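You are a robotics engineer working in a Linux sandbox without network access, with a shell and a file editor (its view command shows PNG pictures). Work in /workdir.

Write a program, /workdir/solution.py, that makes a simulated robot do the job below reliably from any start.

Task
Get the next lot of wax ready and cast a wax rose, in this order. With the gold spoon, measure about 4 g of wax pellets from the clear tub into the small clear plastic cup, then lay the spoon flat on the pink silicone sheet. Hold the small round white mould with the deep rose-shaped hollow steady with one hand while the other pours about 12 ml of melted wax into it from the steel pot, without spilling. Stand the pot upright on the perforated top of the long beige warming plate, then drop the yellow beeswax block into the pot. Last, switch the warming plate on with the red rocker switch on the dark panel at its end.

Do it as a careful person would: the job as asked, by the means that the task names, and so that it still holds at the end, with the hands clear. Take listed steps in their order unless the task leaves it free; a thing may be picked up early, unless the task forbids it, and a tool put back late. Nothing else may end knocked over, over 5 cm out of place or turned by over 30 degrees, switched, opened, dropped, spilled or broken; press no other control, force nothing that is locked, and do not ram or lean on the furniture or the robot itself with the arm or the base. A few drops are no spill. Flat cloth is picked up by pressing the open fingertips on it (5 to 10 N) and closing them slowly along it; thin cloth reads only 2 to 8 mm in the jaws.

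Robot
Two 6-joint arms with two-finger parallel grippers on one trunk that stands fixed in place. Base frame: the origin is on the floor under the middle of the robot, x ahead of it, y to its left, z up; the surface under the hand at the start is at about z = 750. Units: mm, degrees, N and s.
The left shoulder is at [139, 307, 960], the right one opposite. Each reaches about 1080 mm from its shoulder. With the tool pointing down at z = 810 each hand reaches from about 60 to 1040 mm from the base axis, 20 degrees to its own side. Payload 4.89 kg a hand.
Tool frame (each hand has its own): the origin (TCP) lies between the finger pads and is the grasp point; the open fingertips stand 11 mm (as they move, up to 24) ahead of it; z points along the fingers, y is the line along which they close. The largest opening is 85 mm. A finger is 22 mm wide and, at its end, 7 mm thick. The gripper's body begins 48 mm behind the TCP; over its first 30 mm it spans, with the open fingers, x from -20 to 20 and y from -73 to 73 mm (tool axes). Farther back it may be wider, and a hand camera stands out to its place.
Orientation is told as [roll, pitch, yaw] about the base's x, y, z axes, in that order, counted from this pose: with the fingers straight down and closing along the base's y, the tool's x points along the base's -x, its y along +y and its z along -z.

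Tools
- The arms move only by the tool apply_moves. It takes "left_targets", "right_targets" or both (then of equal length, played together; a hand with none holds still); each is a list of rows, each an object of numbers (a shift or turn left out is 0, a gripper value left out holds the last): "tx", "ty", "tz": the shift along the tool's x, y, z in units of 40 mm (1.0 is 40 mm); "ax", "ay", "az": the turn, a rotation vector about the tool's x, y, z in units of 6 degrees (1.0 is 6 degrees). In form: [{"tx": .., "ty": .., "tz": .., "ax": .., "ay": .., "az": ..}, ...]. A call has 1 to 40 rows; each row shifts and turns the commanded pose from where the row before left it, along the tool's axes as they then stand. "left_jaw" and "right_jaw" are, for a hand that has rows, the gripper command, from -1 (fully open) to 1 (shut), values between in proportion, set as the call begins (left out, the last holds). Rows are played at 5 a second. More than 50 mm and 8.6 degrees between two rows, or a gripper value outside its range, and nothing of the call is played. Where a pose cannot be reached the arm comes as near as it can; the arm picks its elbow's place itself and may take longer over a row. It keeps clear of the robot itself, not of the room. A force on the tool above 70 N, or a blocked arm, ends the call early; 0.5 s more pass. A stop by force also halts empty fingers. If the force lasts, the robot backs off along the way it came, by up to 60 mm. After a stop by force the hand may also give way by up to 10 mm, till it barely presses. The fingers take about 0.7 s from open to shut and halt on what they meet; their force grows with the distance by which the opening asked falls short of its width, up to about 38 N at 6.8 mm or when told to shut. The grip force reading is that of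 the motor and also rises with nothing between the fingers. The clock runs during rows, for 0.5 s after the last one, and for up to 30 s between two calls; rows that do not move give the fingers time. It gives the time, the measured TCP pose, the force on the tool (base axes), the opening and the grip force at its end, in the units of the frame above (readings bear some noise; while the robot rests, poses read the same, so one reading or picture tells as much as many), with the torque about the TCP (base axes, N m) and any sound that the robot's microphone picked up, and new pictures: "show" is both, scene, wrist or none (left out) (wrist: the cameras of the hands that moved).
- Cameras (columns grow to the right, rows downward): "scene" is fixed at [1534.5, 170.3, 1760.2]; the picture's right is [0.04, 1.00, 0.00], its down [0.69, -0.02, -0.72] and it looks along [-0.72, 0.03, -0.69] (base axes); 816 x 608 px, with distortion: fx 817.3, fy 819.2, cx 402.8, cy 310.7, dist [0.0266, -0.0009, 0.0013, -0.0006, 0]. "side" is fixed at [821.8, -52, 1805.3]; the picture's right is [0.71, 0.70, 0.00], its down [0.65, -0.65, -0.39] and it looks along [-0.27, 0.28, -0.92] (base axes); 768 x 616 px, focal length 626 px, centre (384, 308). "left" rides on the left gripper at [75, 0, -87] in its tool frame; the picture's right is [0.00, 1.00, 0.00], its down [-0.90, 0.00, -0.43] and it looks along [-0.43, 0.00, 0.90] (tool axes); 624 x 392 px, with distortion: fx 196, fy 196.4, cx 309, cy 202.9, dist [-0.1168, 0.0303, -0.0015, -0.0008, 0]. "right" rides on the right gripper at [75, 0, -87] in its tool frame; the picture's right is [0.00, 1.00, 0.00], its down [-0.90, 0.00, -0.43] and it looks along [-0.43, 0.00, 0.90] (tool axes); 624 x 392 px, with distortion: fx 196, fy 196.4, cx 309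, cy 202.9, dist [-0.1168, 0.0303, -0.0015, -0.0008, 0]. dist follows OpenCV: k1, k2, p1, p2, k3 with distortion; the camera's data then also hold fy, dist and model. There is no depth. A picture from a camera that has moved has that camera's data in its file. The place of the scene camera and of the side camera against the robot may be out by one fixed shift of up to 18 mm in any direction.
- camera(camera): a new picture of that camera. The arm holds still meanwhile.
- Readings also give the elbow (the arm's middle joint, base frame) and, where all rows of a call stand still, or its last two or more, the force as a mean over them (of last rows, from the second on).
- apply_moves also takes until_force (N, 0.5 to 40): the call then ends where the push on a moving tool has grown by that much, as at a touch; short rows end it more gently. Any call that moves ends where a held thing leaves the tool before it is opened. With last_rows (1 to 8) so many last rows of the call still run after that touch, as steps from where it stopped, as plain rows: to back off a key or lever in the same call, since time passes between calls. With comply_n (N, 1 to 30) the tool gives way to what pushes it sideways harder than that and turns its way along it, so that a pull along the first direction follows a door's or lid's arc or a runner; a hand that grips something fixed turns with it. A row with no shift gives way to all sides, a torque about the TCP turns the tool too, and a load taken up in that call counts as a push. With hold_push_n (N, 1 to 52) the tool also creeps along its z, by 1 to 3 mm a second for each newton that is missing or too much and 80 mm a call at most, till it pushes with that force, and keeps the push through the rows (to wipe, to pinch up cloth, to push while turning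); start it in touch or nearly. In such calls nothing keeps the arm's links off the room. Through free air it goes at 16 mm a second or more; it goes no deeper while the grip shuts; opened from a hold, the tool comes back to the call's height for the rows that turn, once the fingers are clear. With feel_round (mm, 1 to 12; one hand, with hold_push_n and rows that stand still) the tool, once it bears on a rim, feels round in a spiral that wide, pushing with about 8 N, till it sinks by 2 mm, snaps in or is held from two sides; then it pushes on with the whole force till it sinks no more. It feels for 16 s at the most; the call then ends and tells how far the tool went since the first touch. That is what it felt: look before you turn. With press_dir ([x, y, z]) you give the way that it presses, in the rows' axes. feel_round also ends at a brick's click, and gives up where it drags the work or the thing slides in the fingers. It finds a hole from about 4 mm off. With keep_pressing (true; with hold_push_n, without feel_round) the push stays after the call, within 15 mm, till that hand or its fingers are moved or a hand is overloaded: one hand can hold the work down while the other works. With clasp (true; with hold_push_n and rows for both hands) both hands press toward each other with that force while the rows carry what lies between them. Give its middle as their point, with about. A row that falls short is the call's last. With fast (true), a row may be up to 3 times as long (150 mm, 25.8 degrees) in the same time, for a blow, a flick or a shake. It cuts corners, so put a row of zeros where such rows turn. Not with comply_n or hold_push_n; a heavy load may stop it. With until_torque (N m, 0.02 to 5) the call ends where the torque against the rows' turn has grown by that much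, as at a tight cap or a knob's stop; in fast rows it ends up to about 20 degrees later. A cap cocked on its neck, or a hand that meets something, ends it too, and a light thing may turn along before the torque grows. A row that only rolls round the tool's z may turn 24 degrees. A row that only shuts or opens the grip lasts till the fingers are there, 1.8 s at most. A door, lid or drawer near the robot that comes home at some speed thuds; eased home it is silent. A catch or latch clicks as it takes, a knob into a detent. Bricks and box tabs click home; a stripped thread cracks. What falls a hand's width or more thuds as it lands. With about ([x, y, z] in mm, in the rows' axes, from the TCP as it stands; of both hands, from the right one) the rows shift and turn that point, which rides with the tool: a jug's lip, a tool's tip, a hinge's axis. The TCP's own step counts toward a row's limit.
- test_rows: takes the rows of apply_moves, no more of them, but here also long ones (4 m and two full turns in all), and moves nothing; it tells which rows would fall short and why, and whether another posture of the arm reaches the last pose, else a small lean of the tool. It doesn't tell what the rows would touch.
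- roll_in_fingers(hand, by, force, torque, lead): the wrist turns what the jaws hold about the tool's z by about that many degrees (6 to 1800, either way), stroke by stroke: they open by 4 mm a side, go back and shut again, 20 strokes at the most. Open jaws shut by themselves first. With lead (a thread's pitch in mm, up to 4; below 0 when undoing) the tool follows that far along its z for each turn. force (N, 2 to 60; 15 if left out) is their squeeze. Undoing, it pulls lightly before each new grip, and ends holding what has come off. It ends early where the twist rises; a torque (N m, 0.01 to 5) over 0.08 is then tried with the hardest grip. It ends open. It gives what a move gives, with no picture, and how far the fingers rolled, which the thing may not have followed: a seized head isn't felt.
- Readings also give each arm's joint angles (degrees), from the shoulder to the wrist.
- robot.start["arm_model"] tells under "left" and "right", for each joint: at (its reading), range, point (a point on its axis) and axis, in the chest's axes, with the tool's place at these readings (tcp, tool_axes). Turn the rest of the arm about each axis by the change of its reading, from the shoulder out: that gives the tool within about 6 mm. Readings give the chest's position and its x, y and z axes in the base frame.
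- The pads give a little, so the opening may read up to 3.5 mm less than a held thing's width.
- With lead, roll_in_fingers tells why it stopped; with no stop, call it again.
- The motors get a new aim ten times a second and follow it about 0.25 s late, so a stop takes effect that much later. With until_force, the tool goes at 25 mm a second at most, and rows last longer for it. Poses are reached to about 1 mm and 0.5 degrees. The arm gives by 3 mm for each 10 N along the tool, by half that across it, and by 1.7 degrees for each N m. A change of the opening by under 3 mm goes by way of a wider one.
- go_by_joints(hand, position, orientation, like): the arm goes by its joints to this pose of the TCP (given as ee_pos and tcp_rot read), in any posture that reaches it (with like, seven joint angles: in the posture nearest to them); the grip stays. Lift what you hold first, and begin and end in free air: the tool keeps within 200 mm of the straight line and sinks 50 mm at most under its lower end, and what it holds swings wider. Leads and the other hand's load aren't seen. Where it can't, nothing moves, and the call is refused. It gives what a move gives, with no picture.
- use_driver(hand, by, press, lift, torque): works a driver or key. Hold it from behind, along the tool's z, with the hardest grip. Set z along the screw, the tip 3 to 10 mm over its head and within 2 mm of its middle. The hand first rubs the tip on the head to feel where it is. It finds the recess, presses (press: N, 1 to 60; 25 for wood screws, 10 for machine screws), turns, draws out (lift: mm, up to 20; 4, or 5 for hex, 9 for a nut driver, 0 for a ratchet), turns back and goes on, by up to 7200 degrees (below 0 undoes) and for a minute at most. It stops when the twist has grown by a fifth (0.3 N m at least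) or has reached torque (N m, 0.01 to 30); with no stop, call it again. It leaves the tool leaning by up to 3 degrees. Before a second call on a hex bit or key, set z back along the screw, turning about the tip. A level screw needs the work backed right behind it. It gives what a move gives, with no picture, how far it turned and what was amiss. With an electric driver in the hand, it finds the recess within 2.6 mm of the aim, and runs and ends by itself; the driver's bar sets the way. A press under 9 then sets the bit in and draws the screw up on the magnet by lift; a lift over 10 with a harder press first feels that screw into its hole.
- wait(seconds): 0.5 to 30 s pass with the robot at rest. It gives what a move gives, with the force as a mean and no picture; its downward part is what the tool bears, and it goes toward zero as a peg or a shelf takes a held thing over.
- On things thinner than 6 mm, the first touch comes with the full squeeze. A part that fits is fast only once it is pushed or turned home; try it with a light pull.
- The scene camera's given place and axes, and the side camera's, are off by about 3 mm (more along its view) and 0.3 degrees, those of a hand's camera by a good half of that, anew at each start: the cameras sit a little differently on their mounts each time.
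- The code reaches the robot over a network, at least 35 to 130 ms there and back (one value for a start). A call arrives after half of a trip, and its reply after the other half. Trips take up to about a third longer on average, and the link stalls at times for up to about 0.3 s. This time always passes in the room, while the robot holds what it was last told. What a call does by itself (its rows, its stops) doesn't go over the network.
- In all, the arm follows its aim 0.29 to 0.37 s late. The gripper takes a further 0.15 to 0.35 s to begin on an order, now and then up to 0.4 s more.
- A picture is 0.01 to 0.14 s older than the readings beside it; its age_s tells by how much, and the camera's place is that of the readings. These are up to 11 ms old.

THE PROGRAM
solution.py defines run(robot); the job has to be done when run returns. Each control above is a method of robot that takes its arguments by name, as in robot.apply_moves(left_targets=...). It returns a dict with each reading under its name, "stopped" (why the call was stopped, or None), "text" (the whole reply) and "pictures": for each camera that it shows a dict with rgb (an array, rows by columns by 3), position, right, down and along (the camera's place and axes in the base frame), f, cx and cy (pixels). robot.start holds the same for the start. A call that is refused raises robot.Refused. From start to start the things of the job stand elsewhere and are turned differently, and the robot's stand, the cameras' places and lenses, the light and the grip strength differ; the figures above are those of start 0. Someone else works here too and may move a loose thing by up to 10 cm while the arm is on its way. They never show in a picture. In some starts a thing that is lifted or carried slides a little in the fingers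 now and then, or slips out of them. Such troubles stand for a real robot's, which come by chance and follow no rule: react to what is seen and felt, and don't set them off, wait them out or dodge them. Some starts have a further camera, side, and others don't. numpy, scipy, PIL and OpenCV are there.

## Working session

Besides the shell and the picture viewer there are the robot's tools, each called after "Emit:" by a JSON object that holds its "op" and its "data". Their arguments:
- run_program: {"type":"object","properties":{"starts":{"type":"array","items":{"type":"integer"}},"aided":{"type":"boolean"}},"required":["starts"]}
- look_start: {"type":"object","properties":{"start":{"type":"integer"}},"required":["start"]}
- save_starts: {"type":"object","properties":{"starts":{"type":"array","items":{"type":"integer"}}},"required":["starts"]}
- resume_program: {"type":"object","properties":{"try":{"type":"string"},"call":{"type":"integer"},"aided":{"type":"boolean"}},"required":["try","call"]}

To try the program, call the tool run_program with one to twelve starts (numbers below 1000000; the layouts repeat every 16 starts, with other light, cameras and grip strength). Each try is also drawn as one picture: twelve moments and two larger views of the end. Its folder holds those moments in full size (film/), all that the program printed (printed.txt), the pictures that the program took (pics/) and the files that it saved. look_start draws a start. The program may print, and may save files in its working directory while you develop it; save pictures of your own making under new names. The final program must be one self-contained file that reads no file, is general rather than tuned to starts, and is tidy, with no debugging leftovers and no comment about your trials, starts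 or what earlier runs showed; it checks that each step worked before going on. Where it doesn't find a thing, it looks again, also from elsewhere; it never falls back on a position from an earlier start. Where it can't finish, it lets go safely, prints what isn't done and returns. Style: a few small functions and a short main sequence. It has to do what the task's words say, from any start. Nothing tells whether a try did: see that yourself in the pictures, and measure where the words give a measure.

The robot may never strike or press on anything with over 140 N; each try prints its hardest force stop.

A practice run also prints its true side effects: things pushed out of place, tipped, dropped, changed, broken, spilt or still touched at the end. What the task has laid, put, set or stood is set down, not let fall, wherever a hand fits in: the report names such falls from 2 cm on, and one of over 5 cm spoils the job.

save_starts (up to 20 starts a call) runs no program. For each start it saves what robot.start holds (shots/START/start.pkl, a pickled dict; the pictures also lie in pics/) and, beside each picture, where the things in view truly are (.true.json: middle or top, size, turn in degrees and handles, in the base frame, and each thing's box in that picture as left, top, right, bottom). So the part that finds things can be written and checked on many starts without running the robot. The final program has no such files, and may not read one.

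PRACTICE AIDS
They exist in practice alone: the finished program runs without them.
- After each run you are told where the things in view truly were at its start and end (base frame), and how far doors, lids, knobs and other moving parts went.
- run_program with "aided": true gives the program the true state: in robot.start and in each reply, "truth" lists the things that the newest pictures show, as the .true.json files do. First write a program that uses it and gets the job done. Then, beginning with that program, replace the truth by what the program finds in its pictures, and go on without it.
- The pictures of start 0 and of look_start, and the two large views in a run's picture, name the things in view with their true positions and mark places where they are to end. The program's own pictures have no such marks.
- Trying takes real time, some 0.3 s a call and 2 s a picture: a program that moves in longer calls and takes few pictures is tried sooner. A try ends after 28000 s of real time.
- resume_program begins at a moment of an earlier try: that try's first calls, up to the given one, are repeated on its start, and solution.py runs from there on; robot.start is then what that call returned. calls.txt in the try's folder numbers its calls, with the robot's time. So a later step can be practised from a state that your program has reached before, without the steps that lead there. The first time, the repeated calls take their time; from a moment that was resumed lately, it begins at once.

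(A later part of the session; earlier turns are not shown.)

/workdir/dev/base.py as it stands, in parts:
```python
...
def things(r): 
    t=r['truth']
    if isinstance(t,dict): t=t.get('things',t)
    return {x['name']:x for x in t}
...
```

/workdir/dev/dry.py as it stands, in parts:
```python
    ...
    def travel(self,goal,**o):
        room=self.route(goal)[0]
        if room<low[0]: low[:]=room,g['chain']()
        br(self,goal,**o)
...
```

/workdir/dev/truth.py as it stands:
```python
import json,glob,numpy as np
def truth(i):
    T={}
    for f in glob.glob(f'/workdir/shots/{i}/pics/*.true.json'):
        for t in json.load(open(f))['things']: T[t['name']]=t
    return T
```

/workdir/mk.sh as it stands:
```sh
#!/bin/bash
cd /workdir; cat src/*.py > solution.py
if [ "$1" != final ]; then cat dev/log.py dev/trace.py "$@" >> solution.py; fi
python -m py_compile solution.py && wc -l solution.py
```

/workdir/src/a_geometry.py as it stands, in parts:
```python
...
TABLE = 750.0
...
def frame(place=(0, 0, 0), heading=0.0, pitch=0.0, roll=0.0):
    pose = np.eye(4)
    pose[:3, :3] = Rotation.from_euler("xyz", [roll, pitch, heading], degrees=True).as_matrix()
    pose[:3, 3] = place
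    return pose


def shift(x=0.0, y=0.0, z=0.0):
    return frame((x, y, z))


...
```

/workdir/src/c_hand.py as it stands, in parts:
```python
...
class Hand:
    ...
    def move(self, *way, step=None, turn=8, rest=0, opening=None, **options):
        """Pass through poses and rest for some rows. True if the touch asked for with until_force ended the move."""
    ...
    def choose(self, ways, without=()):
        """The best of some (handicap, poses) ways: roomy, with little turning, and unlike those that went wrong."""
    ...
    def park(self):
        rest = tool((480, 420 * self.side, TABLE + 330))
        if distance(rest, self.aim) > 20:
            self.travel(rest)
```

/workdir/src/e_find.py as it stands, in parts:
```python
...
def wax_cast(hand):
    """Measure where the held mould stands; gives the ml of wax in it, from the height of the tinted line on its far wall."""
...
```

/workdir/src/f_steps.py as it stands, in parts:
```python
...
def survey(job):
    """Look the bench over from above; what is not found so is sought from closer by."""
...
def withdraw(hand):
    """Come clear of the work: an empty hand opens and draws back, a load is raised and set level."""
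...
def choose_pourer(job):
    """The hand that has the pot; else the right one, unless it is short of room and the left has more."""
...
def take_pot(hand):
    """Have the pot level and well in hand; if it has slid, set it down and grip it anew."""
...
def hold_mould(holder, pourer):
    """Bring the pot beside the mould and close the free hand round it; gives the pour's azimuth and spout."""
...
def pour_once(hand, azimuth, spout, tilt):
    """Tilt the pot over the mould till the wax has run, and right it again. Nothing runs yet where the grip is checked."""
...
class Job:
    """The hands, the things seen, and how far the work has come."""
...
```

Emit:
{"op": "run_program", "data": {"starts": [48,49,50,53,55,56,57,58,59,62,67,68], "aided": true}}

```text
start 48: the program ran to its end; ended at 421 s after 162 calls; force stops 0; side effects: melting pot is still touched; picture: runs/018_start48/film.png
truly, at the start (base frame, mm): gold wax spoon middle [354.0, 311.0, 753.0], turned 86.0 degrees; tub of wax pellets middle [455.0, 546.0, 785.0], turned 37.0 degrees; small weighing cup middle [530.0, 136.0, 773.0], turned -88.0 degrees; pink silicone mould sheet middle [849.0, 475.0, 754.0], turned -89.0 degrees; steel melting pot middle [500.0, -90.0, 788.0], turned -90.0 degrees; white rose mould middle [623.0, -62.0, 768.0], turned 1.0 degrees; warming plate top top [776.0, 248.0, 859.0], turned -90.0 degrees; yellow beeswax block middle [490.0, 302.0, 758.0], turned 68.0 degrees; red warming plate switch middle [837.0, 412.0, 781.0], turned to -10.0 degrees (shut -10.0, open 10.0); warming plate minus key middle [727.0, 407.0, 781.0], slid to -0.0 (shut 0.0, open 2.0); warming plate plus key middle [752.0, 408.0, 781.0], slid to -0.0 (shut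 0.0, open 2.0); white wax petal middle [741.0, 621.0, 771.0], turned -73.0 degrees; white petal veiner middle [741.0, 621.0, 760.0], turned -73.0 degrees; orange modelling tool middle [817.0, 589.0, 760.0], turned -132.0 degrees; hot plate knob middle [785.0, 688.0, 773.0], turned to 0.0 degrees (shut 0.0, open 240.0)
truly, at the end (base frame, mm): gold wax spoon middle [354.0, 311.0, 753.0], turned 86.0 degrees; tub of wax pellets middle [455.0, 546.0, 785.0], turned 37.0 degrees; small weighing cup middle [530.0, 136.0, 773.0], turned -88.0 degrees; pink silicone mould sheet middle [849.0, 475.0, 754.0], turned -89.0 degrees; steel melting pot middle [556.0, -179.0, 863.0], turned -50.0 degrees; white rose mould middle [634.0, -64.0, 768.0], turned 7.0 degrees; warming plate top top [776.0, 248.0, 859.0], turned -90.0 degrees; yellow beeswax block middle [490.0, 302.0, 758.0], turned 68.0 degrees; red warming plate switch middle [837.0, 412.0, 781.0], turned to -10.0 degrees (shut -10.0, open 10.0); warming plate cord middle [699.0, -240.0, 757.0]; dial middle [800.0, -390.0, 798.0], turned to 0.0 degrees (shut 0.0, open 355.0); kitchen timer middle [800.0, -390.0, 767.0], turned -90.0 degrees; fan button middle [804.0, 41.0, 779.0], slid to -0.0 (shut 0.0, open 2.0); blue hand fan middle [825.0, 47.0, 768.0], turned -74.0 degrees; warming plate minus key middle [727.0, 407.0, 781.0], slid to -0.0 (shut 0.0, open 2.0); wick case lid middle [968.0, -205.0, 785.0], turned to -0.0 degrees (shut 0.0, open 125.0)
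truly, parts that move: red warming plate switch turns from -10 (shut) to 10 (open) degrees: -10 at the start, -10 to -10 on the way, -10 at the end; warming plate minus key slides from 0 (shut) to 2 (open) mm: -0 at the start, -0 to -0 on the way, -0 at the end; warming plate plus key slides from 0 (shut) to 2 (open) mm: -0 at the start, -0 to -0 on the way, -0 at the end; hot plate knob turns from 0 (shut) to 240 (open) degrees: 0 at the start, 0 to 0 on the way, 0 at the end; fan button slides from 0 (shut) to 2 (open) mm: -0 at the start, -0 to -0 on the way, -0 at the end; dial turns from 0 (shut) to 355 (open) degrees: 0 at the start, 0 to 0 on the way, 0 at the end; ring clamp screw turns from 0 (shut) to 360 (open) degrees: 0 at the start, 0 to 0 on the way, 0 at the end; microscope carriage slides from 0 (shut) to 85 (open) mm: 0.1 at the start, 0.1 to 0.1 on the way, 0.1 at the end
final 53.2 seen 10.7 dump pot
cast: the right hand has no room to work
final 53.2 seen 15.5 dump pot
cast: the right hand has no room to work
final 53.2 seen 15.5 dump pot
cast: the right hand has no room to work
final 53.2 seen 16.1 dump pot
cast: the right hand has no room to work
final 53.2 seen 16.1 dump pot
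cast: the right hand has no room to work

start 49: the program ran to its end; ended at 144 s after 47 calls; force stops 0; side effects: rose mould tipped; rose mould was pushed out of place; rose mould is still touched; melting pot is still touched; picture: runs/018_start49/film.png
truly, at the start (base frame, mm): gold wax spoon middle [407.0, 460.0, 753.0], turned 149.0 degrees; tub of wax pellets middle [585.0, 543.0, 785.0], turned 124.0 degrees; small weighing cup middle [380.0, 225.0, 773.0], turned 115.0 degrees; pink silicone mould sheet middle [850.0, 475.0, 754.0], turned -89.0 degrees; steel melting pot middle [470.0, -83.0, 788.0], turned -90.0 degrees; white rose mould middle [627.0, -298.0, 768.0], turned -108.0 degrees; warming plate top top [777.0, 247.0, 859.0], turned -90.0 degrees; yellow beeswax block middle [489.0, 193.0, 758.0], turned 85.0 degrees; red warming plate switch middle [837.0, 412.0, 781.0], turned to -10.0 degrees (shut -10.0, open 10.0); warming plate cord middle [699.0, -240.0, 757.0]; fan button middle [804.0, 41.0, 779.0], slid to -0.0 (shut 0.0, open 2.0); warming plate minus key middle [727.0, 407.0, 781.0], slid to -0.0 (shut 0.0, open 2.0); warming plate plus key middle [752.0, 408.0, 781.0], slid to -0.0 (shut 0.0, open 2.0); blue hand fan middle [825.0, 47.0, 768.0], turned -74.0 degrees; white wax petal middle [741.0, 621.0, 771.0], turned -73.0 degrees
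truly, at the end (base frame, mm): gold wax spoon middle [407.0, 460.0, 753.0], turned 149.0 degrees; tub of wax pellets middle [585.0, 543.0, 785.0], turned 124.0 degrees; small weighing cup middle [380.0, 225.0, 773.0], turned 115.0 degrees; pink silicone mould sheet middle [850.0, 475.0, 754.0], turned -89.0 degrees; steel melting pot middle [443.0, -458.0, 986.0], turned -165.0 degrees; white rose mould middle [627.0, -303.0, 865.0], turned -139.0 degrees; warming plate top top [777.0, 247.0, 859.0], turned -90.0 degrees; yellow beeswax block middle [489.0, 193.0, 758.0], turned 85.0 degrees; red warming plate switch middle [837.0, 412.0, 781.0], turned to -10.0 degrees (shut -10.0, open 10.0); warming plate cord middle [699.0, -240.0, 757.0]; dial middle [800.0, -390.0, 798.0], turned to 0.0 degrees (shut 0.0, open 355.0); kitchen timer middle [800.0, -390.0, 767.0], turned -90.0 degrees; warming plate plug middle [773.0, -558.0, 807.0], turned -90.0 degrees; wick case lid middle [968.0, -206.0, 785.0], turned to -0.0 degrees (shut 0.0, open 125.0); cream wick case middle [965.0, -207.0, 765.0], turned -103.0 degrees; fan button middle [804.0, 41.0, 779.0], slid to -0.0 (shut 0.0, open 2.0)
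truly, parts that move: red warming plate switch turns from -10 (shut) to 10 (open) degrees: -10 at the start, -10 to -10 on the way, -10 at the end; fan button slides from 0 (shut) to 2 (open) mm: -0 at the start, -0 to -0 on the way, -0 at the end; warming plate minus key slides from 0 (shut) to 2 (open) mm: -0 at the start, -0 to -0 on the way, -0 at the end; warming plate plus key slides from 0 (shut) to 2 (open) mm: -0 at the start, -0 to -0 on the way, -0 at the end; dial turns from 0 (shut) to 355 (open) degrees: 0 at the start, 0 to 0 on the way, 0 at the end; ring clamp screw turns from 0 (shut) to 360 (open) degrees: 0 at the start, 0 to 0 on the way, 0 at the end; microscope carriage slides from 0 (shut) to 85 (open) mm: 0.1 at the start, 0.1 to 0.1 on the way, 0.1 at the end; wick case lid turns from 0 (shut) to 125 (open) degrees: -0 at the start, -0 to -0 on the way, -0 at the end
final 53.1 seen 11.6 dump mould

start 50: the program ran to its end; ended at 412 s after 167 calls; force stops 0; side effects: melting pot is still touched; picture: runs/018_start50/film.png
truly, at the start (base frame, mm): gold wax spoon middle [467.0, 523.0, 753.0], turned 16.0 degrees; tub of wax pellets middle [468.0, 388.0, 785.0], turned -161.0 degrees; small weighing cup middle [353.0, 162.0, 773.0], turned 35.0 degrees; pink silicone mould sheet middle [800.0, 475.0, 754.0], turned -89.0 degrees; steel melting pot middle [379.0, -126.0, 788.0], turned 98.0 degrees; white rose mould middle [579.0, -167.0, 768.0], turned -179.0 degrees; warming plate top top [727.0, 247.0, 859.0], turned -90.0 degrees; yellow beeswax block middle [308.0, 317.0, 758.0], turned 10.0 degrees; red warming plate switch middle [787.0, 412.0, 781.0], turned to -10.0 degrees (shut -10.0,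 open 10.0); fan button middle [754.0, 41.0, 779.0], slid to -0.0 (shut 0.0, open 2.0); warming plate cord middle [649.0, -240.0, 757.0]; blue hand fan middle [775.0, 47.0, 768.0], turned -74.0 degrees; warming plate minus key middle [677.0, 407.0, 781.0], slid to -0.0 (shut 0.0, open 2.0); warming plate plus key middle [702.0, 408.0, 781.0], slid to -0.0 (shut 0.0, open 2.0); fan rotor middle [823.0, 61.0, 768.0], turned to 0.0 degrees (shut 0.0, open 360.0); warming plate middle [738.0, 263.0, 804.0], turned -88.0 degrees
truly, at the end (base frame, mm): gold wax spoon middle [467.0, 523.0, 753.0], turned 16.0 degrees; tub of wax pellets middle [468.0, 388.0, 785.0], turned -161.0 degrees; small weighing cup middle [353.0, 162.0, 773.0], turned 35.0 degrees; pink silicone mould sheet middle [800.0, 475.0, 754.0], turned -89.0 degrees; steel melting pot middle [450.0, -103.0, 864.0], turned 81.0 degrees; white rose mould middle [576.0, -168.0, 768.0], turned -177.0 degrees; warming plate top top [727.0, 247.0, 859.0], turned -90.0 degrees; yellow beeswax block middle [308.0, 317.0, 758.0], turned 10.0 degrees; red warming plate switch middle [787.0, 412.0, 781.0], turned to -10.0 degrees (shut -10.0, open 10.0); warming plate cord middle [649.0, -240.0, 757.0]; fan button middle [754.0, 41.0, 779.0], slid to -0.0 (shut 0.0, open 2.0); blue hand fan middle [775.0, 47.0, 768.0], turned -74.0 degrees; warming plate plug middle [723.0, -558.0, 807.0], turned -90.0 degrees; dial middle [750.0, -390.0, 798.0], turned to 0.0 degrees (shut 0.0, open 355.0); fan rotor middle [823.0, 61.0, 768.0], turned to 0.0 degrees (shut 0.0, open 360.0); kitchen timer middle [750.0, -390.0, 767.0], turned -90.0 degrees
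truly, parts that move: red warming plate switch turns from -10 (shut) to 10 (open) degrees: -10 at the start, -10 to -10 on the way, -10 at the end; fan button slides from 0 (shut) to 2 (open) mm: -0 at the start, -0 to -0 on the way, -0 at the end; warming plate minus key slides from 0 (shut) to 2 (open) mm: -0 at the start, -0 to -0 on the way, -0 at the end; warming plate plus key slides from 0 (shut) to 2 (open) mm: -0 at the start, -0 to -0 on the way, -0 at the end; fan rotor turns from 0 (shut) to 360 (open) degrees: 0 at the start, 0 to 0 on the way, 0 at the end; dial turns from 0 (shut) to 355 (open) degrees: 0 at the start, 0 to 0 on the way, 0 at the end; microscope carriage slides from 0 (shut) to 85 (open) mm: 0.1 at the start, 0.1 to 0.1 on the way, 0.1 at the end; ring clamp screw turns from 0 (shut) to 360 (open) degrees: 0 at the start, 0 to 0 on the way, 0 at the end
final 54.2 seen 14.2 dump pot
cast: the left hand has no room to work
final 54.2 seen 14.8 dump pot
cast: the left hand has no room to work
final 54.2 seen 16.1 dump pot
cast: the left hand has no room to work
final 54.2 seen 17.1 dump pot
cast: the left hand has no room to work
final 54.2 seen 17.7 dump pot
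cast: the left hand has no room to work

start 53: the program ran to its end; ended at 155 s after 48 calls; force stops 0; side effects: rose mould tipped; rose mould was pushed out of place; rose mould is still touched; melting pot is still touched; picture: runs/018_start53/film.png
truly, at the start (base frame, mm): gold wax spoon middle [548.0, 517.0, 753.0], turned 42.0 degrees; tub of wax pellets middle [557.0, 308.0, 785.0], turned -74.0 degrees; small weighing cup middle [508.0, 184.0, 773.0], turned -155.0 degrees; pink silicone mould sheet middle [849.0, 475.0, 754.0], turned -89.0 degrees; steel melting pot middle [500.0, -90.0, 788.0], turned -90.0 degrees; white rose mould middle [364.0, -251.0, 768.0], turned -128.0 degrees; warming plate top top [776.0, 248.0, 859.0], turned -90.0 degrees; yellow beeswax block middle [366.0, 108.0, 758.0], turned -130.0 degrees; white wax petal middle [741.0, 621.0, 771.0], turned -73.0 degrees; warming plate middle [788.0, 263.0, 804.0], turned -88.0 degrees; white petal veiner middle [741.0, 621.0, 760.0], turned -73.0 degrees
truly, at the end (base frame, mm): gold wax spoon middle [548.0, 517.0, 753.0], turned 42.0 degrees; tub of wax pellets middle [557.0, 308.0, 785.0], turned -74.0 degrees; small weighing cup middle [508.0, 184.0, 773.0], turned -155.0 degrees; pink silicone mould sheet middle [849.0, 475.0, 754.0], turned -89.0 degrees; steel melting pot middle [468.0, 490.0, 992.0], turned 105.0 degrees; white rose mould middle [367.0, -247.0, 867.0], turned -57.0 degrees; warming plate top top [776.0, 248.0, 859.0], turned -90.0 degrees; yellow beeswax block middle [366.0, 108.0, 758.0], turned -130.0 degrees; warming plate cord middle [699.0, -240.0, 757.0]; white wax petal middle [741.0, 621.0, 771.0], turned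 -73.0 degrees; white petal veiner middle [741.0, 621.0, 760.0], turned -73.0 degrees; hot plate knob middle [785.0, 688.0, 773.0], turned to 0.0 degrees (shut 0.0, open 240.0); orange modelling tool middle [817.0, 589.0, 760.0], turned -132.0 degrees; white paw mould middle [611.0, 860.0, 755.0], turned -6.0 degrees
truly, parts that move: fan button slides from 0 (shut) to 2 (open) mm: -0 at the start, -0 to -0 on the way, -0 at the end; dial turns from 0 (shut) to 355 (open) degrees: 0 at the start, 0 to 0 on the way, 0 at the end; ring clamp screw turns from 0 (shut) to 360 (open) degrees: 0 at the start, 0 to 0 on the way, 0 at the end; microscope carriage slides from 0 (shut) to 85 (open) mm: 0.1 at the start, 0.1 to 0.1 on the way, 0.1 at the end; sprung tweezer leaf turns from 0 (shut) to 6 (open) degrees: -0 at the start, -0 to -0 on the way, -0 at the end; fan rotor turns from 0 (shut) to 360 (open) degrees: 0 at the start, 0 to 0 on the way, 0 at the end; hot plate knob turns from 0 (shut) to 240 (open) degrees: 0 at the start, 0 to 0 on the way, 0 at the end
final 52.2 seen 5.0 dump mould

start 55: the program ran to its end; ended at 168 s after 50 calls; force stops 0; side effects: rose mould tipped; rose mould was pushed out of place; rose mould is still touched; melting pot is still touched; picture: runs/018_start55/film.png
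truly, at the start (base frame, mm): gold wax spoon middle [498.0, 470.0, 753.0], turned 167.0 degrees; tub of wax pellets middle [587.0, 590.0, 785.0], turned -156.0 degrees; small weighing cup middle [616.0, 173.0, 773.0], turned 26.0 degrees; pink silicone mould sheet middle [850.0, 525.0, 754.0], turned -89.0 degrees; steel melting pot middle [459.0, 41.0, 788.0], turned 178.0 degrees; white rose mould middle [418.0, -266.0, 768.0], turned 138.0 degrees; warming plate top top [777.0, 297.0, 859.0], turned -90.0 degrees; yellow beeswax block middle [354.0, 169.0, 758.0], turned 75.0 degrees; red warming plate switch middle [837.0, 462.0, 781.0], turned to -10.0 degrees (shut -10.0, open 10.0); warming plate minus key middle [727.0, 457.0, 781.0], slid to -0.0 (shut 0.0, open 2.0); warming plate plus key middle [752.0, 458.0, 781.0], slid to -0.0 (shut 0.0, open 2.0)
truly, at the end (base frame, mm): gold wax spoon middle [498.0, 470.0, 753.0], turned 167.0 degrees; tub of wax pellets middle [587.0, 590.0, 785.0], turned -156.0 degrees; small weighing cup middle [616.0, 173.0, 773.0], turned 26.0 degrees; pink silicone mould sheet middle [850.0, 525.0, 754.0], turned -89.0 degrees; steel melting pot middle [466.0, 487.0, 986.0], turned 104.0 degrees; white rose mould middle [422.0, -263.0, 863.0], turned -15.0 degrees; warming plate top top [777.0, 297.0, 859.0], turned -90.0 degrees; yellow beeswax block middle [354.0, 169.0, 758.0], turned 75.0 degrees; red warming plate switch middle [837.0, 462.0, 781.0], turned to -10.0 degrees (shut -10.0, open 10.0); warming plate cord middle [699.0, -190.0, 757.0]; warming plate minus key middle [727.0, 457.0, 781.0], slid to -0.0 (shut 0.0, open 2.0); warming plate plus key middle [752.0, 458.0, 781.0], slid to -0.0 (shut 0.0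, open 2.0); white wax petal middle [741.0, 671.0, 771.0], turned -73.0 degrees; dial middle [800.0, -340.0, 798.0], turned to 0.0 degrees (shut 0.0, open 355.0); white petal veiner middle [741.0, 671.0, 760.0], turned -73.0 degrees; kitchen timer middle [800.0, -340.0, 767.0], turned -90.0 degrees
truly, parts that move: red warming plate switch turns from -10 (shut) to 10 (open) degrees: -10 at the start, -10 to -10 on the way, -10 at the end; warming plate minus key slides from 0 (shut) to 2 (open) mm: -0 at the start, -0 to -0 on the way, -0 at the end; warming plate plus key slides from 0 (shut) to 2 (open) mm: -0 at the start, -0 to -0 on the way, -0 at the end; fan button slides from 0 (shut) to 2 (open) mm: -0 at the start, -0 to -0 on the way, -0 at the end; dial turns from 0 (shut) to 355 (open) degrees: 0 at the start, 0 to 0 on the way, 0 at the end; ring clamp screw turns from 0 (shut) to 360 (open) degrees: 0 at the start, 0 to 0 on the way, 0 at the end; microscope carriage slides from 0 (shut) to 85 (open) mm: 0.1 at the start, 0.1 to 0.1 on the way, 0.1 at the end; sprung tweezer leaf turns from 0 (shut) to 6 (open) degrees: -0 at the start, -0 to -0 on the way, -0 at the end
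final 54.4 seen 13.6 dump mould

start 56: the program ran to its end; ended at 454 s after 167 calls; force stops 0; side effects: melting pot is still touched; picture: runs/018_start56/film.png
truly, at the start (base frame, mm): gold wax spoon middle [456.0, 447.0, 753.0], turned 164.0 degrees; tub of wax pellets middle [668.0, 461.0, 785.0], turned -10.0 degrees; small weighing cup middle [500.0, 334.0, 773.0], turned -112.0 degrees; pink silicone mould sheet middle [900.0, 475.0, 754.0], turned -89.0 degrees; steel melting pot middle [550.0, -90.0, 788.0], turned -90.0 degrees; white rose mould middle [582.0, -318.0, 768.0], turned 9.0 degrees; warming plate top top [827.0, 247.0, 859.0], turned -90.0 degrees; yellow beeswax block middle [602.0, 217.0, 758.0], turned -84.0 degrees; red warming plate switch middle [887.0, 412.0, 781.0], turned to -10.0 degrees (shut -10.0, open 10.0); warming plate cord middle [749.0, -240.0, 757.0]; fan button middle [854.0, 41.0, 779.0], slid to -0.0 (shut 0.0, open 2.0)
truly, at the end (base frame, mm): gold wax spoon middle [456.0, 447.0, 753.0], turned 164.0 degrees; tub of wax pellets middle [668.0, 461.0, 785.0], turned -10.0 degrees; small weighing cup middle [500.0, 334.0, 773.0], turned -112.0 degrees; pink silicone mould sheet middle [900.0, 475.0, 754.0], turned -89.0 degrees; steel melting pot middle [602.0, -470.0, 866.0], turned -160.0 degrees; white rose mould middle [593.0, -326.0, 768.0], turned 15.0 degrees; warming plate top top [827.0, 247.0, 859.0], turned -90.0 degrees; yellow beeswax block middle [602.0, 217.0, 758.0], turned -84.0 degrees; red warming plate switch middle [887.0, 412.0, 781.0], turned to -10.0 degrees (shut -10.0, open 10.0); warming plate plug middle [823.0, -558.0, 807.0], turned -90.0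 degrees; dial middle [850.0, -390.0, 798.0], turned to 0.0 degrees (shut 0.0, open 355.0); kitchen timer middle [850.0, -390.0, 767.0], turned -90.0 degrees; warming plate cord middle [749.0, -240.0, 757.0]
truly, parts that move: red warming plate switch turns from -10 (shut) to 10 (open) degrees: -10 at the start, -10 to -10 on the way, -10 at the end; fan button slides from 0 (shut) to 2 (open) mm: -0 at the start, -0 to -0 on the way, -0 at the end; dial turns from 0 (shut) to 355 (open) degrees: 0 at the start, 0 to 0 on the way, 0 at the end; microscope carriage slides from 0 (shut) to 85 (open) mm: 0.1 at the start, 0.1 to 0.1 on the way, 0.1 at the end; sprung tweezer leaf turns from 0 (shut) to 6 (open) degrees: -0 at the start, -0 to -0 on the way, -0 at the end; fan rotor turns from 0 (shut) to 360 (open) degrees: 0 at the start, 0 to 0 on the way, 0 at the end; wick case lid turns from 0 (shut) to 125 (open) degrees: -0 at the start, -0 to -0 on the way, -0 at the end
final 54.1 seen 12.9 dump pot
cast: the right hand has no room to work
final 54.1 seen 16.8 dump pot
cast: the right hand has no room to work
final 54.1 seen 17.4 dump pot
cast: the right hand has no room to work
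final 54.1 seen 17.4 dump pot
cast: the right hand has no room to work
final 54.1 seen 17.4 dump pot
cast: the right hand has no room to work

start 57: the program ran to its end; ended at 149 s after 48 calls; force stops 0; side effects: rose mould tipped; rose mould was pushed out of place; rose mould is still touched; melting pot is still touched; picture: runs/018_start57/film.png
truly, at the start (base frame, mm): gold wax spoon middle [657.0, 249.0, 753.0], turned -50.0 degrees; tub of wax pellets middle [634.0, 517.0, 785.0], turned -137.0 degrees; small weighing cup middle [652.0, 121.0, 773.0], turned -27.0 degrees; pink silicone mould sheet middle [900.0, 475.0, 754.0], turned -89.0 degrees; steel melting pot middle [601.0, -236.0, 788.0], turned 111.0 degrees; white rose mould middle [407.0, -284.0, 768.0], turned -177.0 degrees; warming plate top top [827.0, 247.0, 859.0], turned -90.0 degrees; yellow beeswax block middle [438.0, 245.0, 758.0], turned -101.0 degrees; warming plate cord middle [749.0, -240.0, 757.0]
truly, at the end (base frame, mm): gold wax spoon middle [657.0, 249.0, 753.0], turned -50.0 degrees; tub of wax pellets middle [634.0, 517.0, 785.0], turned -137.0 degrees; small weighing cup middle [652.0, 121.0, 773.0], turned -27.0 degrees; pink silicone mould sheet middle [900.0, 475.0, 754.0], turned -89.0 degrees; steel melting pot middle [472.0, 487.0, 991.0], turned 105.0 degrees; white rose mould middle [411.0, -279.0, 867.0], turned -42.0 degrees; warming plate top top [827.0, 247.0, 859.0], turned -90.0 degrees; yellow beeswax block middle [438.0, 245.0, 758.0], turned -101.0 degrees; warming plate cord middle [749.0, -240.0, 757.0]; top drawer unit drawer middle [658.0, -380.0, 554.0], slid to 0.0 (shut 0.0, open 535.0); white wax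 petal middle [791.0, 621.0, 771.0], turned -73.0 degrees; white petal veiner middle [791.0, 621.0, 760.0], turned -73.0 degrees
truly, parts that move: dial turns from 0 (shut) to 355 (open) degrees: 0 at the start, 0 to 0 on the way, 0 at the end; ring clamp screw turns from 0 (shut) to 360 (open) degrees: 0 at the start, 0 to 0 on the way, 0 at the end; microscope carriage slides from 0 (shut) to 85 (open) mm: 0.1 at the start, 0.1 to 0.1 on the way, 0.1 at the end; sprung tweezer leaf turns from 0 (shut) to 6 (open) degrees: -0 at the start, -0 to -0 on the way, -0 at the end; fan button slides from 0 (shut) to 2 (open) mm: -0 at the start, -0 to -0 on the way, -0 at the end; fan rotor turns from 0 (shut) to 360 (open) degrees: 0 at the start, 0 to 0 on the way, 0 at the end; wick case lid turns from 0 (shut) to 125 (open) degrees: -0 at the start, -0 to -0 on the way, -0 at the end; top drawer unit drawer slides from 0 (shut) to 535 (open) mm: 0 at the start, 0 to 0 on the way, 0 at the end
final 54.0 seen 13.2 dump mould

start 58: the program ran to its end; ended at 455 s after 163 calls; force stops 0; side effects: melting pot is still touched; picture: runs/018_start58/film.png
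truly, at the start (base frame, mm): gold wax spoon middle [490.0, 263.0, 753.0], turned 144.0 degrees; tub of wax pellets middle [467.0, 514.0, 785.0], turned 170.0 degrees; small weighing cup middle [598.0, 424.0, 773.0], turned 154.0 degrees; pink silicone mould sheet middle [799.0, 475.0, 754.0], turned -89.0 degrees; steel melting pot middle [519.0, 25.0, 788.0], turned 94.0 degrees; white rose mould middle [434.0, -336.0, 768.0], turned -44.0 degrees; warming plate top top [726.0, 248.0, 859.0], turned -90.0 degrees; yellow beeswax block middle [326.0, -108.0, 758.0], turned 62.0 degrees; red warming plate switch middle [787.0, 412.0, 781.0], turned to -10.0 degrees (shut -10.0, open 10.0); warming plate middle [738.0, 263.0, 804.0], turned -88.0 degrees; warming plate cord middle [649.0, -240.0, 757.0]; fan button middle [754.0, 41.0, 779.0], slid to -0.0 (shut 0.0, open 2.0)
truly, at the end (base frame, mm): gold wax spoon middle [490.0, 263.0, 753.0], turned 144.0 degrees; tub of wax pellets middle [467.0, 514.0, 785.0], turned 170.0 degrees; small weighing cup middle [598.0, 424.0, 773.0], turned 154.0 degrees; pink silicone mould sheet middle [799.0, 475.0, 754.0], turned -89.0 degrees; steel melting pot middle [319.0, -419.0, 861.0], turned -70.0 degrees; white rose mould middle [432.0, -336.0, 768.0], turned -44.0 degrees; warming plate top top [726.0, 248.0, 859.0], turned -90.0 degrees; yellow beeswax block middle [326.0, -108.0, 758.0], turned 62.0 degrees; red warming plate switch middle [787.0, 412.0, 781.0], turned to -10.0 degrees (shut -10.0, open 10.0); top drawer unit drawer middle [558.0, -380.0, 554.0], slid to 0.0 (shut 0.0, open 535.0); warming plate cord middle [649.0, -240.0, 757.0]; warming plate plug middle [724.0, -558.0, 807.0], turned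 -90.0 degrees; warming plate middle [738.0, 263.0, 804.0], turned -88.0 degrees; dial middle [750.0, -390.0, 798.0], turned to 0.0 degrees (shut 0.0, open 355.0); white wax petal middle [691.0, 621.0, 771.0], turned -73.0 degrees; kitchen timer middle [750.0, -390.0, 767.0], turned -90.0 degrees
truly, parts that move: red warming plate switch turns from -10 (shut) to 10 (open) degrees: -10 at the start, -10 to -10 on the way, -10 at the end; fan button slides from 0 (shut) to 2 (open) mm: -0 at the start, -0 to -0 on the way, -0 at the end; fan rotor turns from 0 (shut) to 360 (open) degrees: 0 at the start, 0 to 0 on the way, 0 at the end; dial turns from 0 (shut) to 355 (open) degrees: 0 at the start, 0 to 0 on the way, 0 at the end; ring clamp screw turns from 0 (shut) to 360 (open) degrees: 0 at the start, 0 to 0 on the way, 0 at the end; microscope carriage slides from 0 (shut) to 85 (open) mm: 0.1 at the start, 0.1 to 0.1 on the way, 0.1 at the end; sprung tweezer leaf turns from 0 (shut) to 6 (open) degrees: -0 at the start, -0 to -0 on the way, -0 at the end; top drawer unit drawer slides from 0 (shut) to 535 (open) mm: 0 at the start, 0 to 0 on the way, 0 at the end
final 53.0 seen 7.6 dump pot
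cast: the right hand has no room to work
final 53.0 seen 8.8 dump pot
cast: the right hand has no room to work
final 53.0 seen 9.7 dump pot
cast: the right hand has no room to work
final 53.0 seen 10.0 dump pot
cast: the right hand has no room to work
final 53.0 seen 10.4 dump pot
cast: the right hand has no room to work

start 59: the program ran to its end; ended at 170 s after 53 calls; force stops 0; side effects: rose mould tipped; spilled 15 ml or g; rose mould was pushed out of place; rose mould is still touched; melting pot is still touched; something was spilt; picture: runs/018_start59/film.png
truly, at the start (base frame, mm): gold wax spoon middle [498.0, 595.0, 753.0], turned 143.0 degrees; tub of wax pellets middle [580.0, 327.0, 785.0], turned 172.0 degrees; small weighing cup middle [577.0, 156.0, 773.0], turned 168.0 degrees; pink silicone mould sheet middle [850.0, 525.0, 754.0], turned -89.0 degrees; steel melting pot middle [449.0, -9.0, 788.0], turned 163.0 degrees; white rose mould middle [458.0, -205.0, 768.0], turned -73.0 degrees; warming plate top top [777.0, 297.0, 859.0], turned -90.0 degrees; yellow beeswax block middle [496.0, 215.0, 758.0], turned 56.0 degrees
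truly, at the end (base frame, mm): gold wax spoon middle [498.0, 595.0, 753.0], turned 143.0 degrees; tub of wax pellets middle [580.0, 327.0, 785.0], turned 172.0 degrees; small weighing cup middle [577.0, 156.0, 773.0], turned 168.0 degrees; pink silicone mould sheet middle [850.0, 525.0, 754.0], turned -89.0 degrees; steel melting pot middle [451.0, -476.0, 989.0], turned -135.0 degrees; white rose mould middle [454.0, -208.0, 867.0], turned 122.0 degrees; warming plate top top [777.0, 297.0, 859.0], turned -90.0 degrees; yellow beeswax block middle [496.0, 215.0, 758.0], turned 56.0 degrees; warming plate cord middle [699.0, -190.0, 757.0]; dial middle [800.0, -340.0, 798.0], turned to 0.0 degrees (shut 0.0, open 355.0); kitchen timer middle [800.0, -340.0, 767.0], turned -90.0 degrees; warming plate plug middle [773.0, -508.0, 807.0], turned -90.0 degrees
truly, parts that move: fan button slides from 0 (shut) to 2 (open) mm: -0 at the start, -0 to -0 on the way, -0 at the end; dial turns from 0 (shut) to 355 (open) degrees: 0 at the start, 0 to 0 on the way, 0 at the end; ring clamp screw turns from 0 (shut) to 360 (open) degrees: 0 at the start, 0 to 0 on the way, 0 at the end; microscope carriage slides from 0 (shut) to 85 (open) mm: 0.1 at the start, 0.1 to 0.1 on the way, 0.1 at the end; sprung tweezer leaf turns from 0 (shut) to 6 (open) degrees: -0 at the start, -0 to -0 on the way, -0 at the end; fan rotor turns from 0 (shut) to 360 (open) degrees: 0 at the start, 0 to 0 on the way, 0 at the end
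final 53.7 seen 17.1 dump mould

start 62: the program ran to its end; ended at 424 s after 162 calls; force stops 0; side effects: melting pot is still touched; picture: runs/018_start62/film.png
truly, at the start (base frame, mm): gold wax spoon middle [447.0, 224.0, 753.0], turned 164.0 degrees; tub of wax pellets middle [473.0, 437.0, 785.0], turned -160.0 degrees; small weighing cup middle [652.0, 90.0, 773.0], turned -159.0 degrees; pink silicone mould sheet middle [900.0, 475.0, 754.0], turned -89.0 degrees; steel melting pot middle [479.0, -221.0, 788.0], turned -80.0 degrees; white rose mould middle [673.0, -76.0, 768.0], turned 9.0 degrees; warming plate top top [827.0, 247.0, 859.0], turned -90.0 degrees; yellow beeswax block middle [451.0, 90.0, 758.0], turned 68.0 degrees; red warming plate switch middle [887.0, 412.0, 781.0], turned to -10.0 degrees (shut -10.0, open 10.0); warming plate cord middle [749.0, -240.0, 757.0]; fan button middle [854.0, 41.0, 779.0], slid to -0.0 (shut 0.0, open 2.0); warming plate minus key middle [777.0, 407.0, 781.0], slid to -0.0 (shut 0.0, open 2.0); blue hand fan middle [875.0, 47.0, 768.0], turned -74.0 degrees; warming plate plus key middle [802.0, 408.0, 781.0], slid to -0.0 (shut 0.0, open 2.0); dial middle [850.0, -390.0, 798.0], turned to 0.0 degrees (shut 0.0, open 355.0); fan rotor middle [923.0, 61.0, 768.0], turned to 0.0 degrees (shut 0.0, open 360.0)
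truly, at the end (base frame, mm): gold wax spoon middle [447.0, 224.0, 753.0], turned 164.0 degrees; tub of wax pellets middle [473.0, 437.0, 785.0], turned -160.0 degrees; small weighing cup middle [652.0, 90.0, 773.0], turned -159.0 degrees; pink silicone mould sheet middle [900.0, 475.0, 754.0], turned -89.0 degrees; steel melting pot middle [574.0, -162.0, 866.0], turned -69.0 degrees; white rose mould middle [682.0, -80.0, 768.0], turned 14.0 degrees; warming plate top top [827.0, 247.0, 859.0], turned -90.0 degrees; yellow beeswax block middle [451.0, 90.0, 758.0], turned 68.0 degrees; red warming plate switch middle [887.0, 412.0, 781.0], turned to -10.0 degrees (shut -10.0, open 10.0); warming plate cord middle [749.0, -240.0, 757.0]; dial middle [850.0, -390.0, 798.0], turned to 0.0 degrees (shut 0.0, open 355.0); kitchen timer middle [850.0, -390.0, 767.0], turned -90.0 degrees; fan button middle [854.0, 41.0, 779.0], slid to -0.0 (shut 0.0, open 2.0); blue hand fan middle [875.0, 47.0, 768.0], turned -74.0 degrees; warming plate minus key middle [777.0, 407.0, 781.0], slid to -0.0 (shut 0.0, open 2.0); fan rotor middle [923.0, 61.0, 768.0], turned to 0.0 degrees (shut 0.0, open 360.0)
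truly, parts that move: red warming plate switch turns from -10 (shut) to 10 (open) degrees: -10 at the start, -10 to -10 on the way, -10 at the end; fan button slides from 0 (shut) to 2 (open) mm: -0 at the start, -0 to -0 on the way, -0 at the end; warming plate minus key slides from 0 (shut) to 2 (open) mm: -0 at the start, -0 to -0 on the way, -0 at the end; warming plate plus key slides from 0 (shut) to 2 (open) mm: -0 at the start, -0 to -0 on the way, -0 at the end; dial turns from 0 (shut) to 355 (open) degrees: 0 at the start, 0 to 0 on the way, 0 at the end; fan rotor turns from 0 (shut) to 360 (open) degrees: 0 at the start, 0 to 0 on the way, 0 at the end; ring clamp screw turns from 0 (shut) to 360 (open) degrees: 0 at the start, 0 to 0 on the way, 0 at the end; microscope carriage slides from 0 (shut) to 85 (open) mm: 0.1 at the start, 0.1 to 0.1 on the way, 0.1 at the end
final 53.8 seen 12.0 dump pot
cast: the right hand has no room to work
final 53.8 seen 12.0 dump pot
cast: the right hand has no room to work
final 53.8 seen 12.3 dump pot
cast: the right hand has no room to work
final 53.8 seen 14.2 dump pot
cast: the right hand has no room to work
final 53.8 seen 14.5 dump pot
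cast: the right hand has no room to work

start 67: the program ran to its end; ended at 155 s after 49 calls; force stops 0; side effects: rose mould tipped; rose mould was pushed out of place; rose mould is still touched; melting pot is still touched; picture: runs/018_start67/film.png
truly, at the start (base frame, mm): gold wax spoon middle [386.0, 268.0, 753.0], turned 47.0 degrees; tub of wax pellets middle [433.0, 557.0, 785.0], turned -58.0 degrees; small weighing cup middle [585.0, 162.0, 773.0], turned 107.0 degrees; pink silicone mould sheet middle [850.0, 525.0, 754.0], turned -89.0 degrees; steel melting pot middle [553.0, -52.0, 788.0], turned -96.0 degrees; white rose mould middle [450.0, -280.0, 768.0], turned -144.0 degrees; warming plate top top [777.0, 297.0, 859.0], turned -90.0 degrees; yellow beeswax block middle [379.0, 80.0, 758.0], turned -103.0 degrees; warming plate cord middle [699.0, -190.0, 757.0]; fan button middle [804.0, 91.0, 779.0], slid to -0.0 (shut 0.0, open 2.0); blue hand fan middle [825.0, 97.0, 768.0], turned -74.0 degrees; dial middle [800.0, -340.0, 798.0], turned to 0.0 degrees (shut 0.0, open 355.0); warming plate middle [788.0, 313.0, 804.0], turned -88.0 degrees
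truly, at the end (base frame, mm): gold wax spoon middle [386.0, 268.0, 753.0], turned 47.0 degrees; tub of wax pellets middle [433.0, 557.0, 785.0], turned -58.0 degrees; small weighing cup middle [585.0, 162.0, 773.0], turned 107.0 degrees; pink silicone mould sheet middle [850.0, 525.0, 754.0], turned -89.0 degrees; steel melting pot middle [471.0, 491.0, 987.0], turned 105.0 degrees; white rose mould middle [453.0, -278.0, 864.0], turned -61.0 degrees; warming plate top top [777.0, 297.0, 859.0], turned -90.0 degrees; yellow beeswax block middle [379.0, 80.0, 758.0], turned -103.0 degrees; warming plate cord middle [699.0, -190.0, 757.0]; dial middle [800.0, -340.0, 798.0], turned to 0.0 degrees (shut 0.0, open 355.0); kitchen timer middle [800.0, -340.0, 767.0], turned -90.0 degrees; white wax petal middle [741.0, 671.0, 771.0], turned -73.0 degrees; warming plate plug middle [773.0, -508.0, 807.0], turned -90.0 degrees; white petal veiner middle [741.0, 671.0, 760.0], turned -73.0 degrees; warming plate middle [788.0, 313.0, 804.0], turned -88.0 degrees; orange modelling tool middle [817.0, 638.0, 760.0], turned -132.0 degrees
truly, parts that move: fan button slides from 0 (shut) to 2 (open) mm: -0 at the start, -0 to -0 on the way, -0 at the end; dial turns from 0 (shut) to 355 (open) degrees: 0 at the start, 0 to 0 on the way, 0 at the end; ring clamp screw turns from 0 (shut) to 360 (open) degrees: 0 at the start, 0 to 0 on the way, 0 at the end; microscope carriage slides from 0 (shut) to 85 (open) mm: 0.1 at the start, 0.1 to 0.1 on the way, 0.1 at the end; sprung tweezer leaf turns from 0 (shut) to 6 (open) degrees: -0 at the start, -0 to -0 on the way, -0 at the end; fan rotor turns from 0 (shut) to 360 (open) degrees: 0 at the start, 0 to 0 on the way, 0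 at the end; wick case lid turns from 0 (shut) to 125 (open) degrees: -0 at the start, -0 to -0 on the way, -0 at the end
final 53.3 seen 12.0 dump mould

start 68: the program ran to its end; ended at 442 s after 163 calls; force stops 0; side effects: melting pot is still touched; picture: runs/018_start68/film.png
truly, at the start (base frame, mm): gold wax spoon middle [386.0, 240.0, 752.0], turned -160.0 degrees; tub of wax pellets middle [502.0, 519.0, 785.0], turned -132.0 degrees; small weighing cup middle [633.0, 211.0, 773.0], turned 123.0 degrees; pink silicone mould sheet middle [850.0, 475.0, 754.0], turned -89.0 degrees; steel melting pot middle [561.0, -44.0, 788.0], turned -97.0 degrees; white rose mould middle [429.0, -312.0, 768.0], turned -104.0 degrees; warming plate top top [777.0, 247.0, 859.0], turned -90.0 degrees; yellow beeswax block middle [363.0, 147.0, 758.0], turned 56.0 degrees
truly, at the end (base frame, mm): gold wax spoon middle [386.0, 240.0, 752.0], turned -160.0 degrees; tub of wax pellets middle [502.0, 519.0, 785.0], turned -132.0 degrees; small weighing cup middle [633.0, 211.0, 773.0], turned 123.0 degrees; pink silicone mould sheet middle [850.0, 475.0, 754.0], turned -89.0 degrees; steel melting pot middle [549.0, -246.0, 866.0], turned 100.0 degrees; white rose mould middle [426.0, -310.0, 768.0], turned -101.0 degrees; warming plate top top [777.0, 247.0, 859.0], turned -90.0 degrees; yellow beeswax block middle [363.0, 147.0, 758.0], turned 56.0 degrees; warming plate cord middle [699.0, -240.0, 757.0]; dial middle [800.0, -390.0, 798.0], turned to 0.0 degrees (shut 0.0, open 355.0); kitchen timer middle [800.0, -390.0, 767.0], turned -90.0 degrees; top drawer unit drawer middle [608.0, -380.0, 554.0], slid to 0.0 (shut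 0.0, open 535.0); fan button middle [804.0, 41.0, 779.0], slid to -0.0 (shut 0.0, open 2.0); blue hand fan middle [825.0, 47.0, 768.0], turned -74.0 degrees; warming plate plug middle [773.0, -558.0, 807.0], turned -90.0 degrees; wick case lid middle [968.0, -206.0, 785.0], turned to -0.0 degrees (shut 0.0, open 125.0)
truly, parts that move: fan button slides from 0 (shut) to 2 (open) mm: -0 at the start, -0 to -0 on the way, -0 at the end; dial turns from 0 (shut) to 355 (open) degrees: 0 at the start, 0 to 0 on the way, 0 at the end; ring clamp screw turns from 0 (shut) to 360 (open) degrees: 0 at the start, 0 to 0 on the way, 0 at the end; microscope carriage slides from 0 (shut) to 85 (open) mm: 0.1 at the start, 0.1 to 0.1 on the way, 0.1 at the end; sprung tweezer leaf turns from 0 (shut) to 6 (open) degrees: -0 at the start, -0 to -0 on the way, -0 at the end; fan rotor turns from 0 (shut) to 360 (open) degrees: 0 at the start, 0 to 0 on the way, 0 at the end; top drawer unit drawer slides from 0 (shut) to 535 (open) mm: 0 at the start, 0 to 0 on the way, 0 at the end; wick case lid turns from 0 (shut) to 125 (open) degrees: -0 at the start, -0 to -0 on the way, -0 at the end
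final 53.5 seen 11.0 dump pot
cast: the left hand has no room to work
final 53.5 seen 12.9 dump pot
cast: the left hand has no room to work
final 53.5 seen 15.2 dump pot
cast: the left hand has no room to work
final 53.5 seen 16.1 dump pot
cast: the left hand has no room to work
final 53.5 seen 15.8 dump pot
cast: the left hand has no room to work
```

```bash
cd /workdir; python - <<'E'
import cv2,numpy as np
ims=[cv2.imread(f'runs/018_start{s}/film.png') for s in (55,59)]
print(ims[0].shape)
h=ims[0].shape[0]
cv2.imwrite('/tmp/v.png',cv2.resize(np.vstack([i[int(h*.58):] for i in ims]),None,fx=.8,fy=.8,interpolation=cv2.INTER_AREA))
E
for s in 55 59; do tail -4 runs/018_start$s/log.txt | cut -c1-200; done
```

```text
(1000, 1280, 3)
47 151.1 attempt/works/cast/travel l 40 [458.3, 521.3, 985.2] [-0.2, 16.6, 105.4] F [0.0, -0.7, -1.7] w 34.0 25.0 
48 153.9 attempt/works/cast r 10 [416.3, -273.0, 864.9] [0.2, 62.1, -109.8] F [0.5, -0.2, -1.6] w 66.0 36.2 
49 162.7 attempt/works/cast r 40 [417.0, -273.1, 865.5] [32.5, -56.0, 32.4] F [0.3, 0.0, -1.4] w 66.0 35.5 
50 168.1 attempt/works/cast r 23 [417.0, -273.1, 865.5] [32.5, -56.0, 32.4] F [0.0, 0.0, -1.0] w 66.0 36.5 
50 152.1 attempt/works/cast/travel r 28 [428.7, -499.2, 988.1] [-0.2, 15.9, -134.8] F [-0.4, -0.2, -1.9] w 34.5 27.3 
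51 154.9 attempt/works/cast l 10 [460.7, -203.5, 865.2] [0.2, 62.2, 20.2] F [0.5, -0.6, -0.8] w 65.5 24.8 
52 163.7 attempt/works/cast l 40 [460.1, -204.1, 864.7] [-33.2, -56.1, -121.7] F [0.1, -0.8, -0.8] w 65.5 24.9 
53 169.5 attempt/works/cast l 24 [460.1, -204.1, 864.7] [-33.2, -56.1, -121.7] F [-0.6, 0.3, -0.8] w 65.5 24.6 
```

View /tmp/v.png

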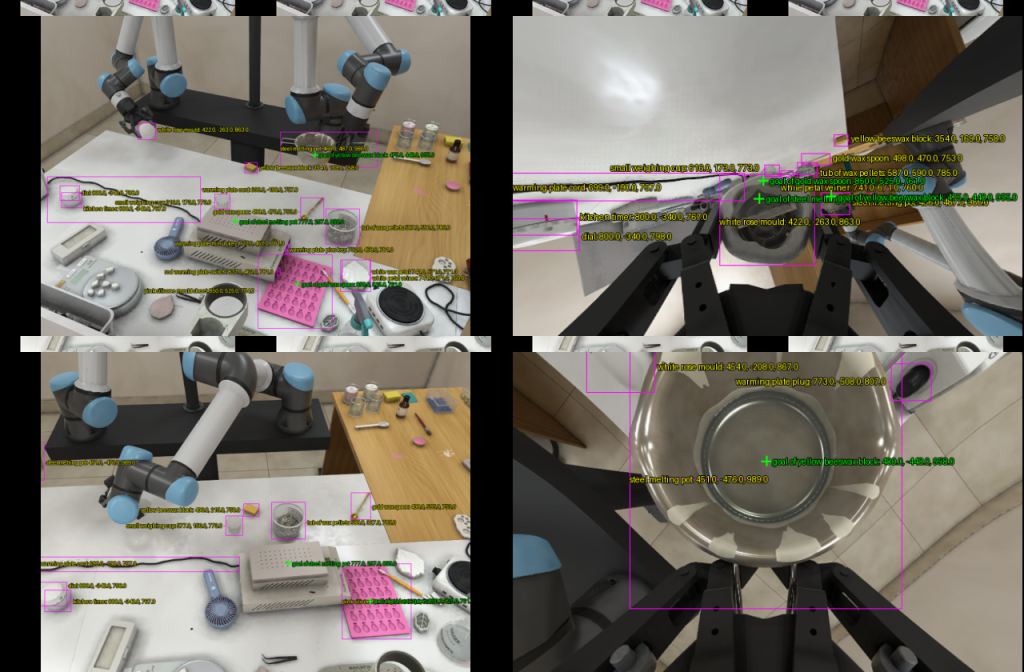

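```bash
cd /workdir; cat > dev/exp3.py <<'E'

# ======== calibration of the wax level: pour, then tip the pot out
def real_run(robot):
    job = Job(robot); survey(job)
    rng = np.random.default_rng(START + 5); final = rng.uniform(52.6, 54.2)
    pourer = choose_pourer(job); holder = pourer.other; take_pot(pourer)
    if START not in (51,):
        azimuth, spout = hold_mould(holder, pourer); wax_cast(holder)
        for tilt in (final - 1.2, final):
            pour_once(pourer, azimuth, spout, tilt); v = wax_cast(holder)
        print('final', round(final, 1), 'seen', round(v, 1))
        withdraw(holder); holder.park()
    spots = [(x, y) for x in (420, 500, 580) for y in range(-400, 450, 100) if norm(job.things['mould'][:2, 3] - (x, y)) > 170 and all(norm(job.things[k][:2, 3] - (x, y)) > 110 for k in ('cup', 'tub'))]
    ways = [(0, [frame((x, y, TABLE + 260), az - 90 * s, 0, -s * a) @ shift(0, -63 * s, -61) for a in (0, 30, 60, 80, 98)]) for x, y in spots for az in range(0, 360, 20) for s in (1, -1)]
    way = pourer.choose(ways); pourer.travel(way[0], turn=5); pourer.move(*way[1:], turn=3, rest=40)
E
./mk.sh dev/exp3.py; L="[0,1,2,3,5,7,8,9,10,14]" python dev/dry.py 2>&1 | cut -c1-100
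```

```text
1156 solution.py
final 53.9 seen 8.0
0 None t 118 cpu 3.3 spare 16 room 30  ['right', 40, 1, 85, 33, 22]
final 53.5 seen 8.0
1 None t 139 cpu 4.1 spare 15 room 30  ['right', 110, -1, 65, 16, 9]
final 53.6 seen 8.0
2 None t 115 cpu 2.9 spare 16 room 30  ['left', 350, -1, 290, 43, 24]
final 53.1 seen 8.0
3 None t 129 cpu 3.4 spare 13 room 30  ['left', 190, 1, 250, 32, 26]
final 54.1 seen 8.0
5 None t 126 cpu 4.0 spare 16 room 19  ['left', 320, -1, 275, 32, 23]
final 53.0 seen 8.0
7 None t 141 cpu 4.1 spare 7 room 30  ['left', 190, 1, 250, 29, 14]
final 54.0 seen 8.0
8 None t 121 cpu 3.6 spare 16 room 30  ['right', 20, 1, 65, 67, 23]
final 53.9 seen 8.0
9 None t 124 cpu 3.7 spare 7 room 30  ['left', 190, 1, 250, 26, 11]
final 53.7 seen 8.0
10 None t 128 cpu 3.8 spare 16 room 26  ['right', 20, 1, 65, 29, 20]
final 53.3 seen 8.0
14 None t 118 cpu 3.0 spare 13 room 30  ['right', 30, 1, 75, 8, 13]
```

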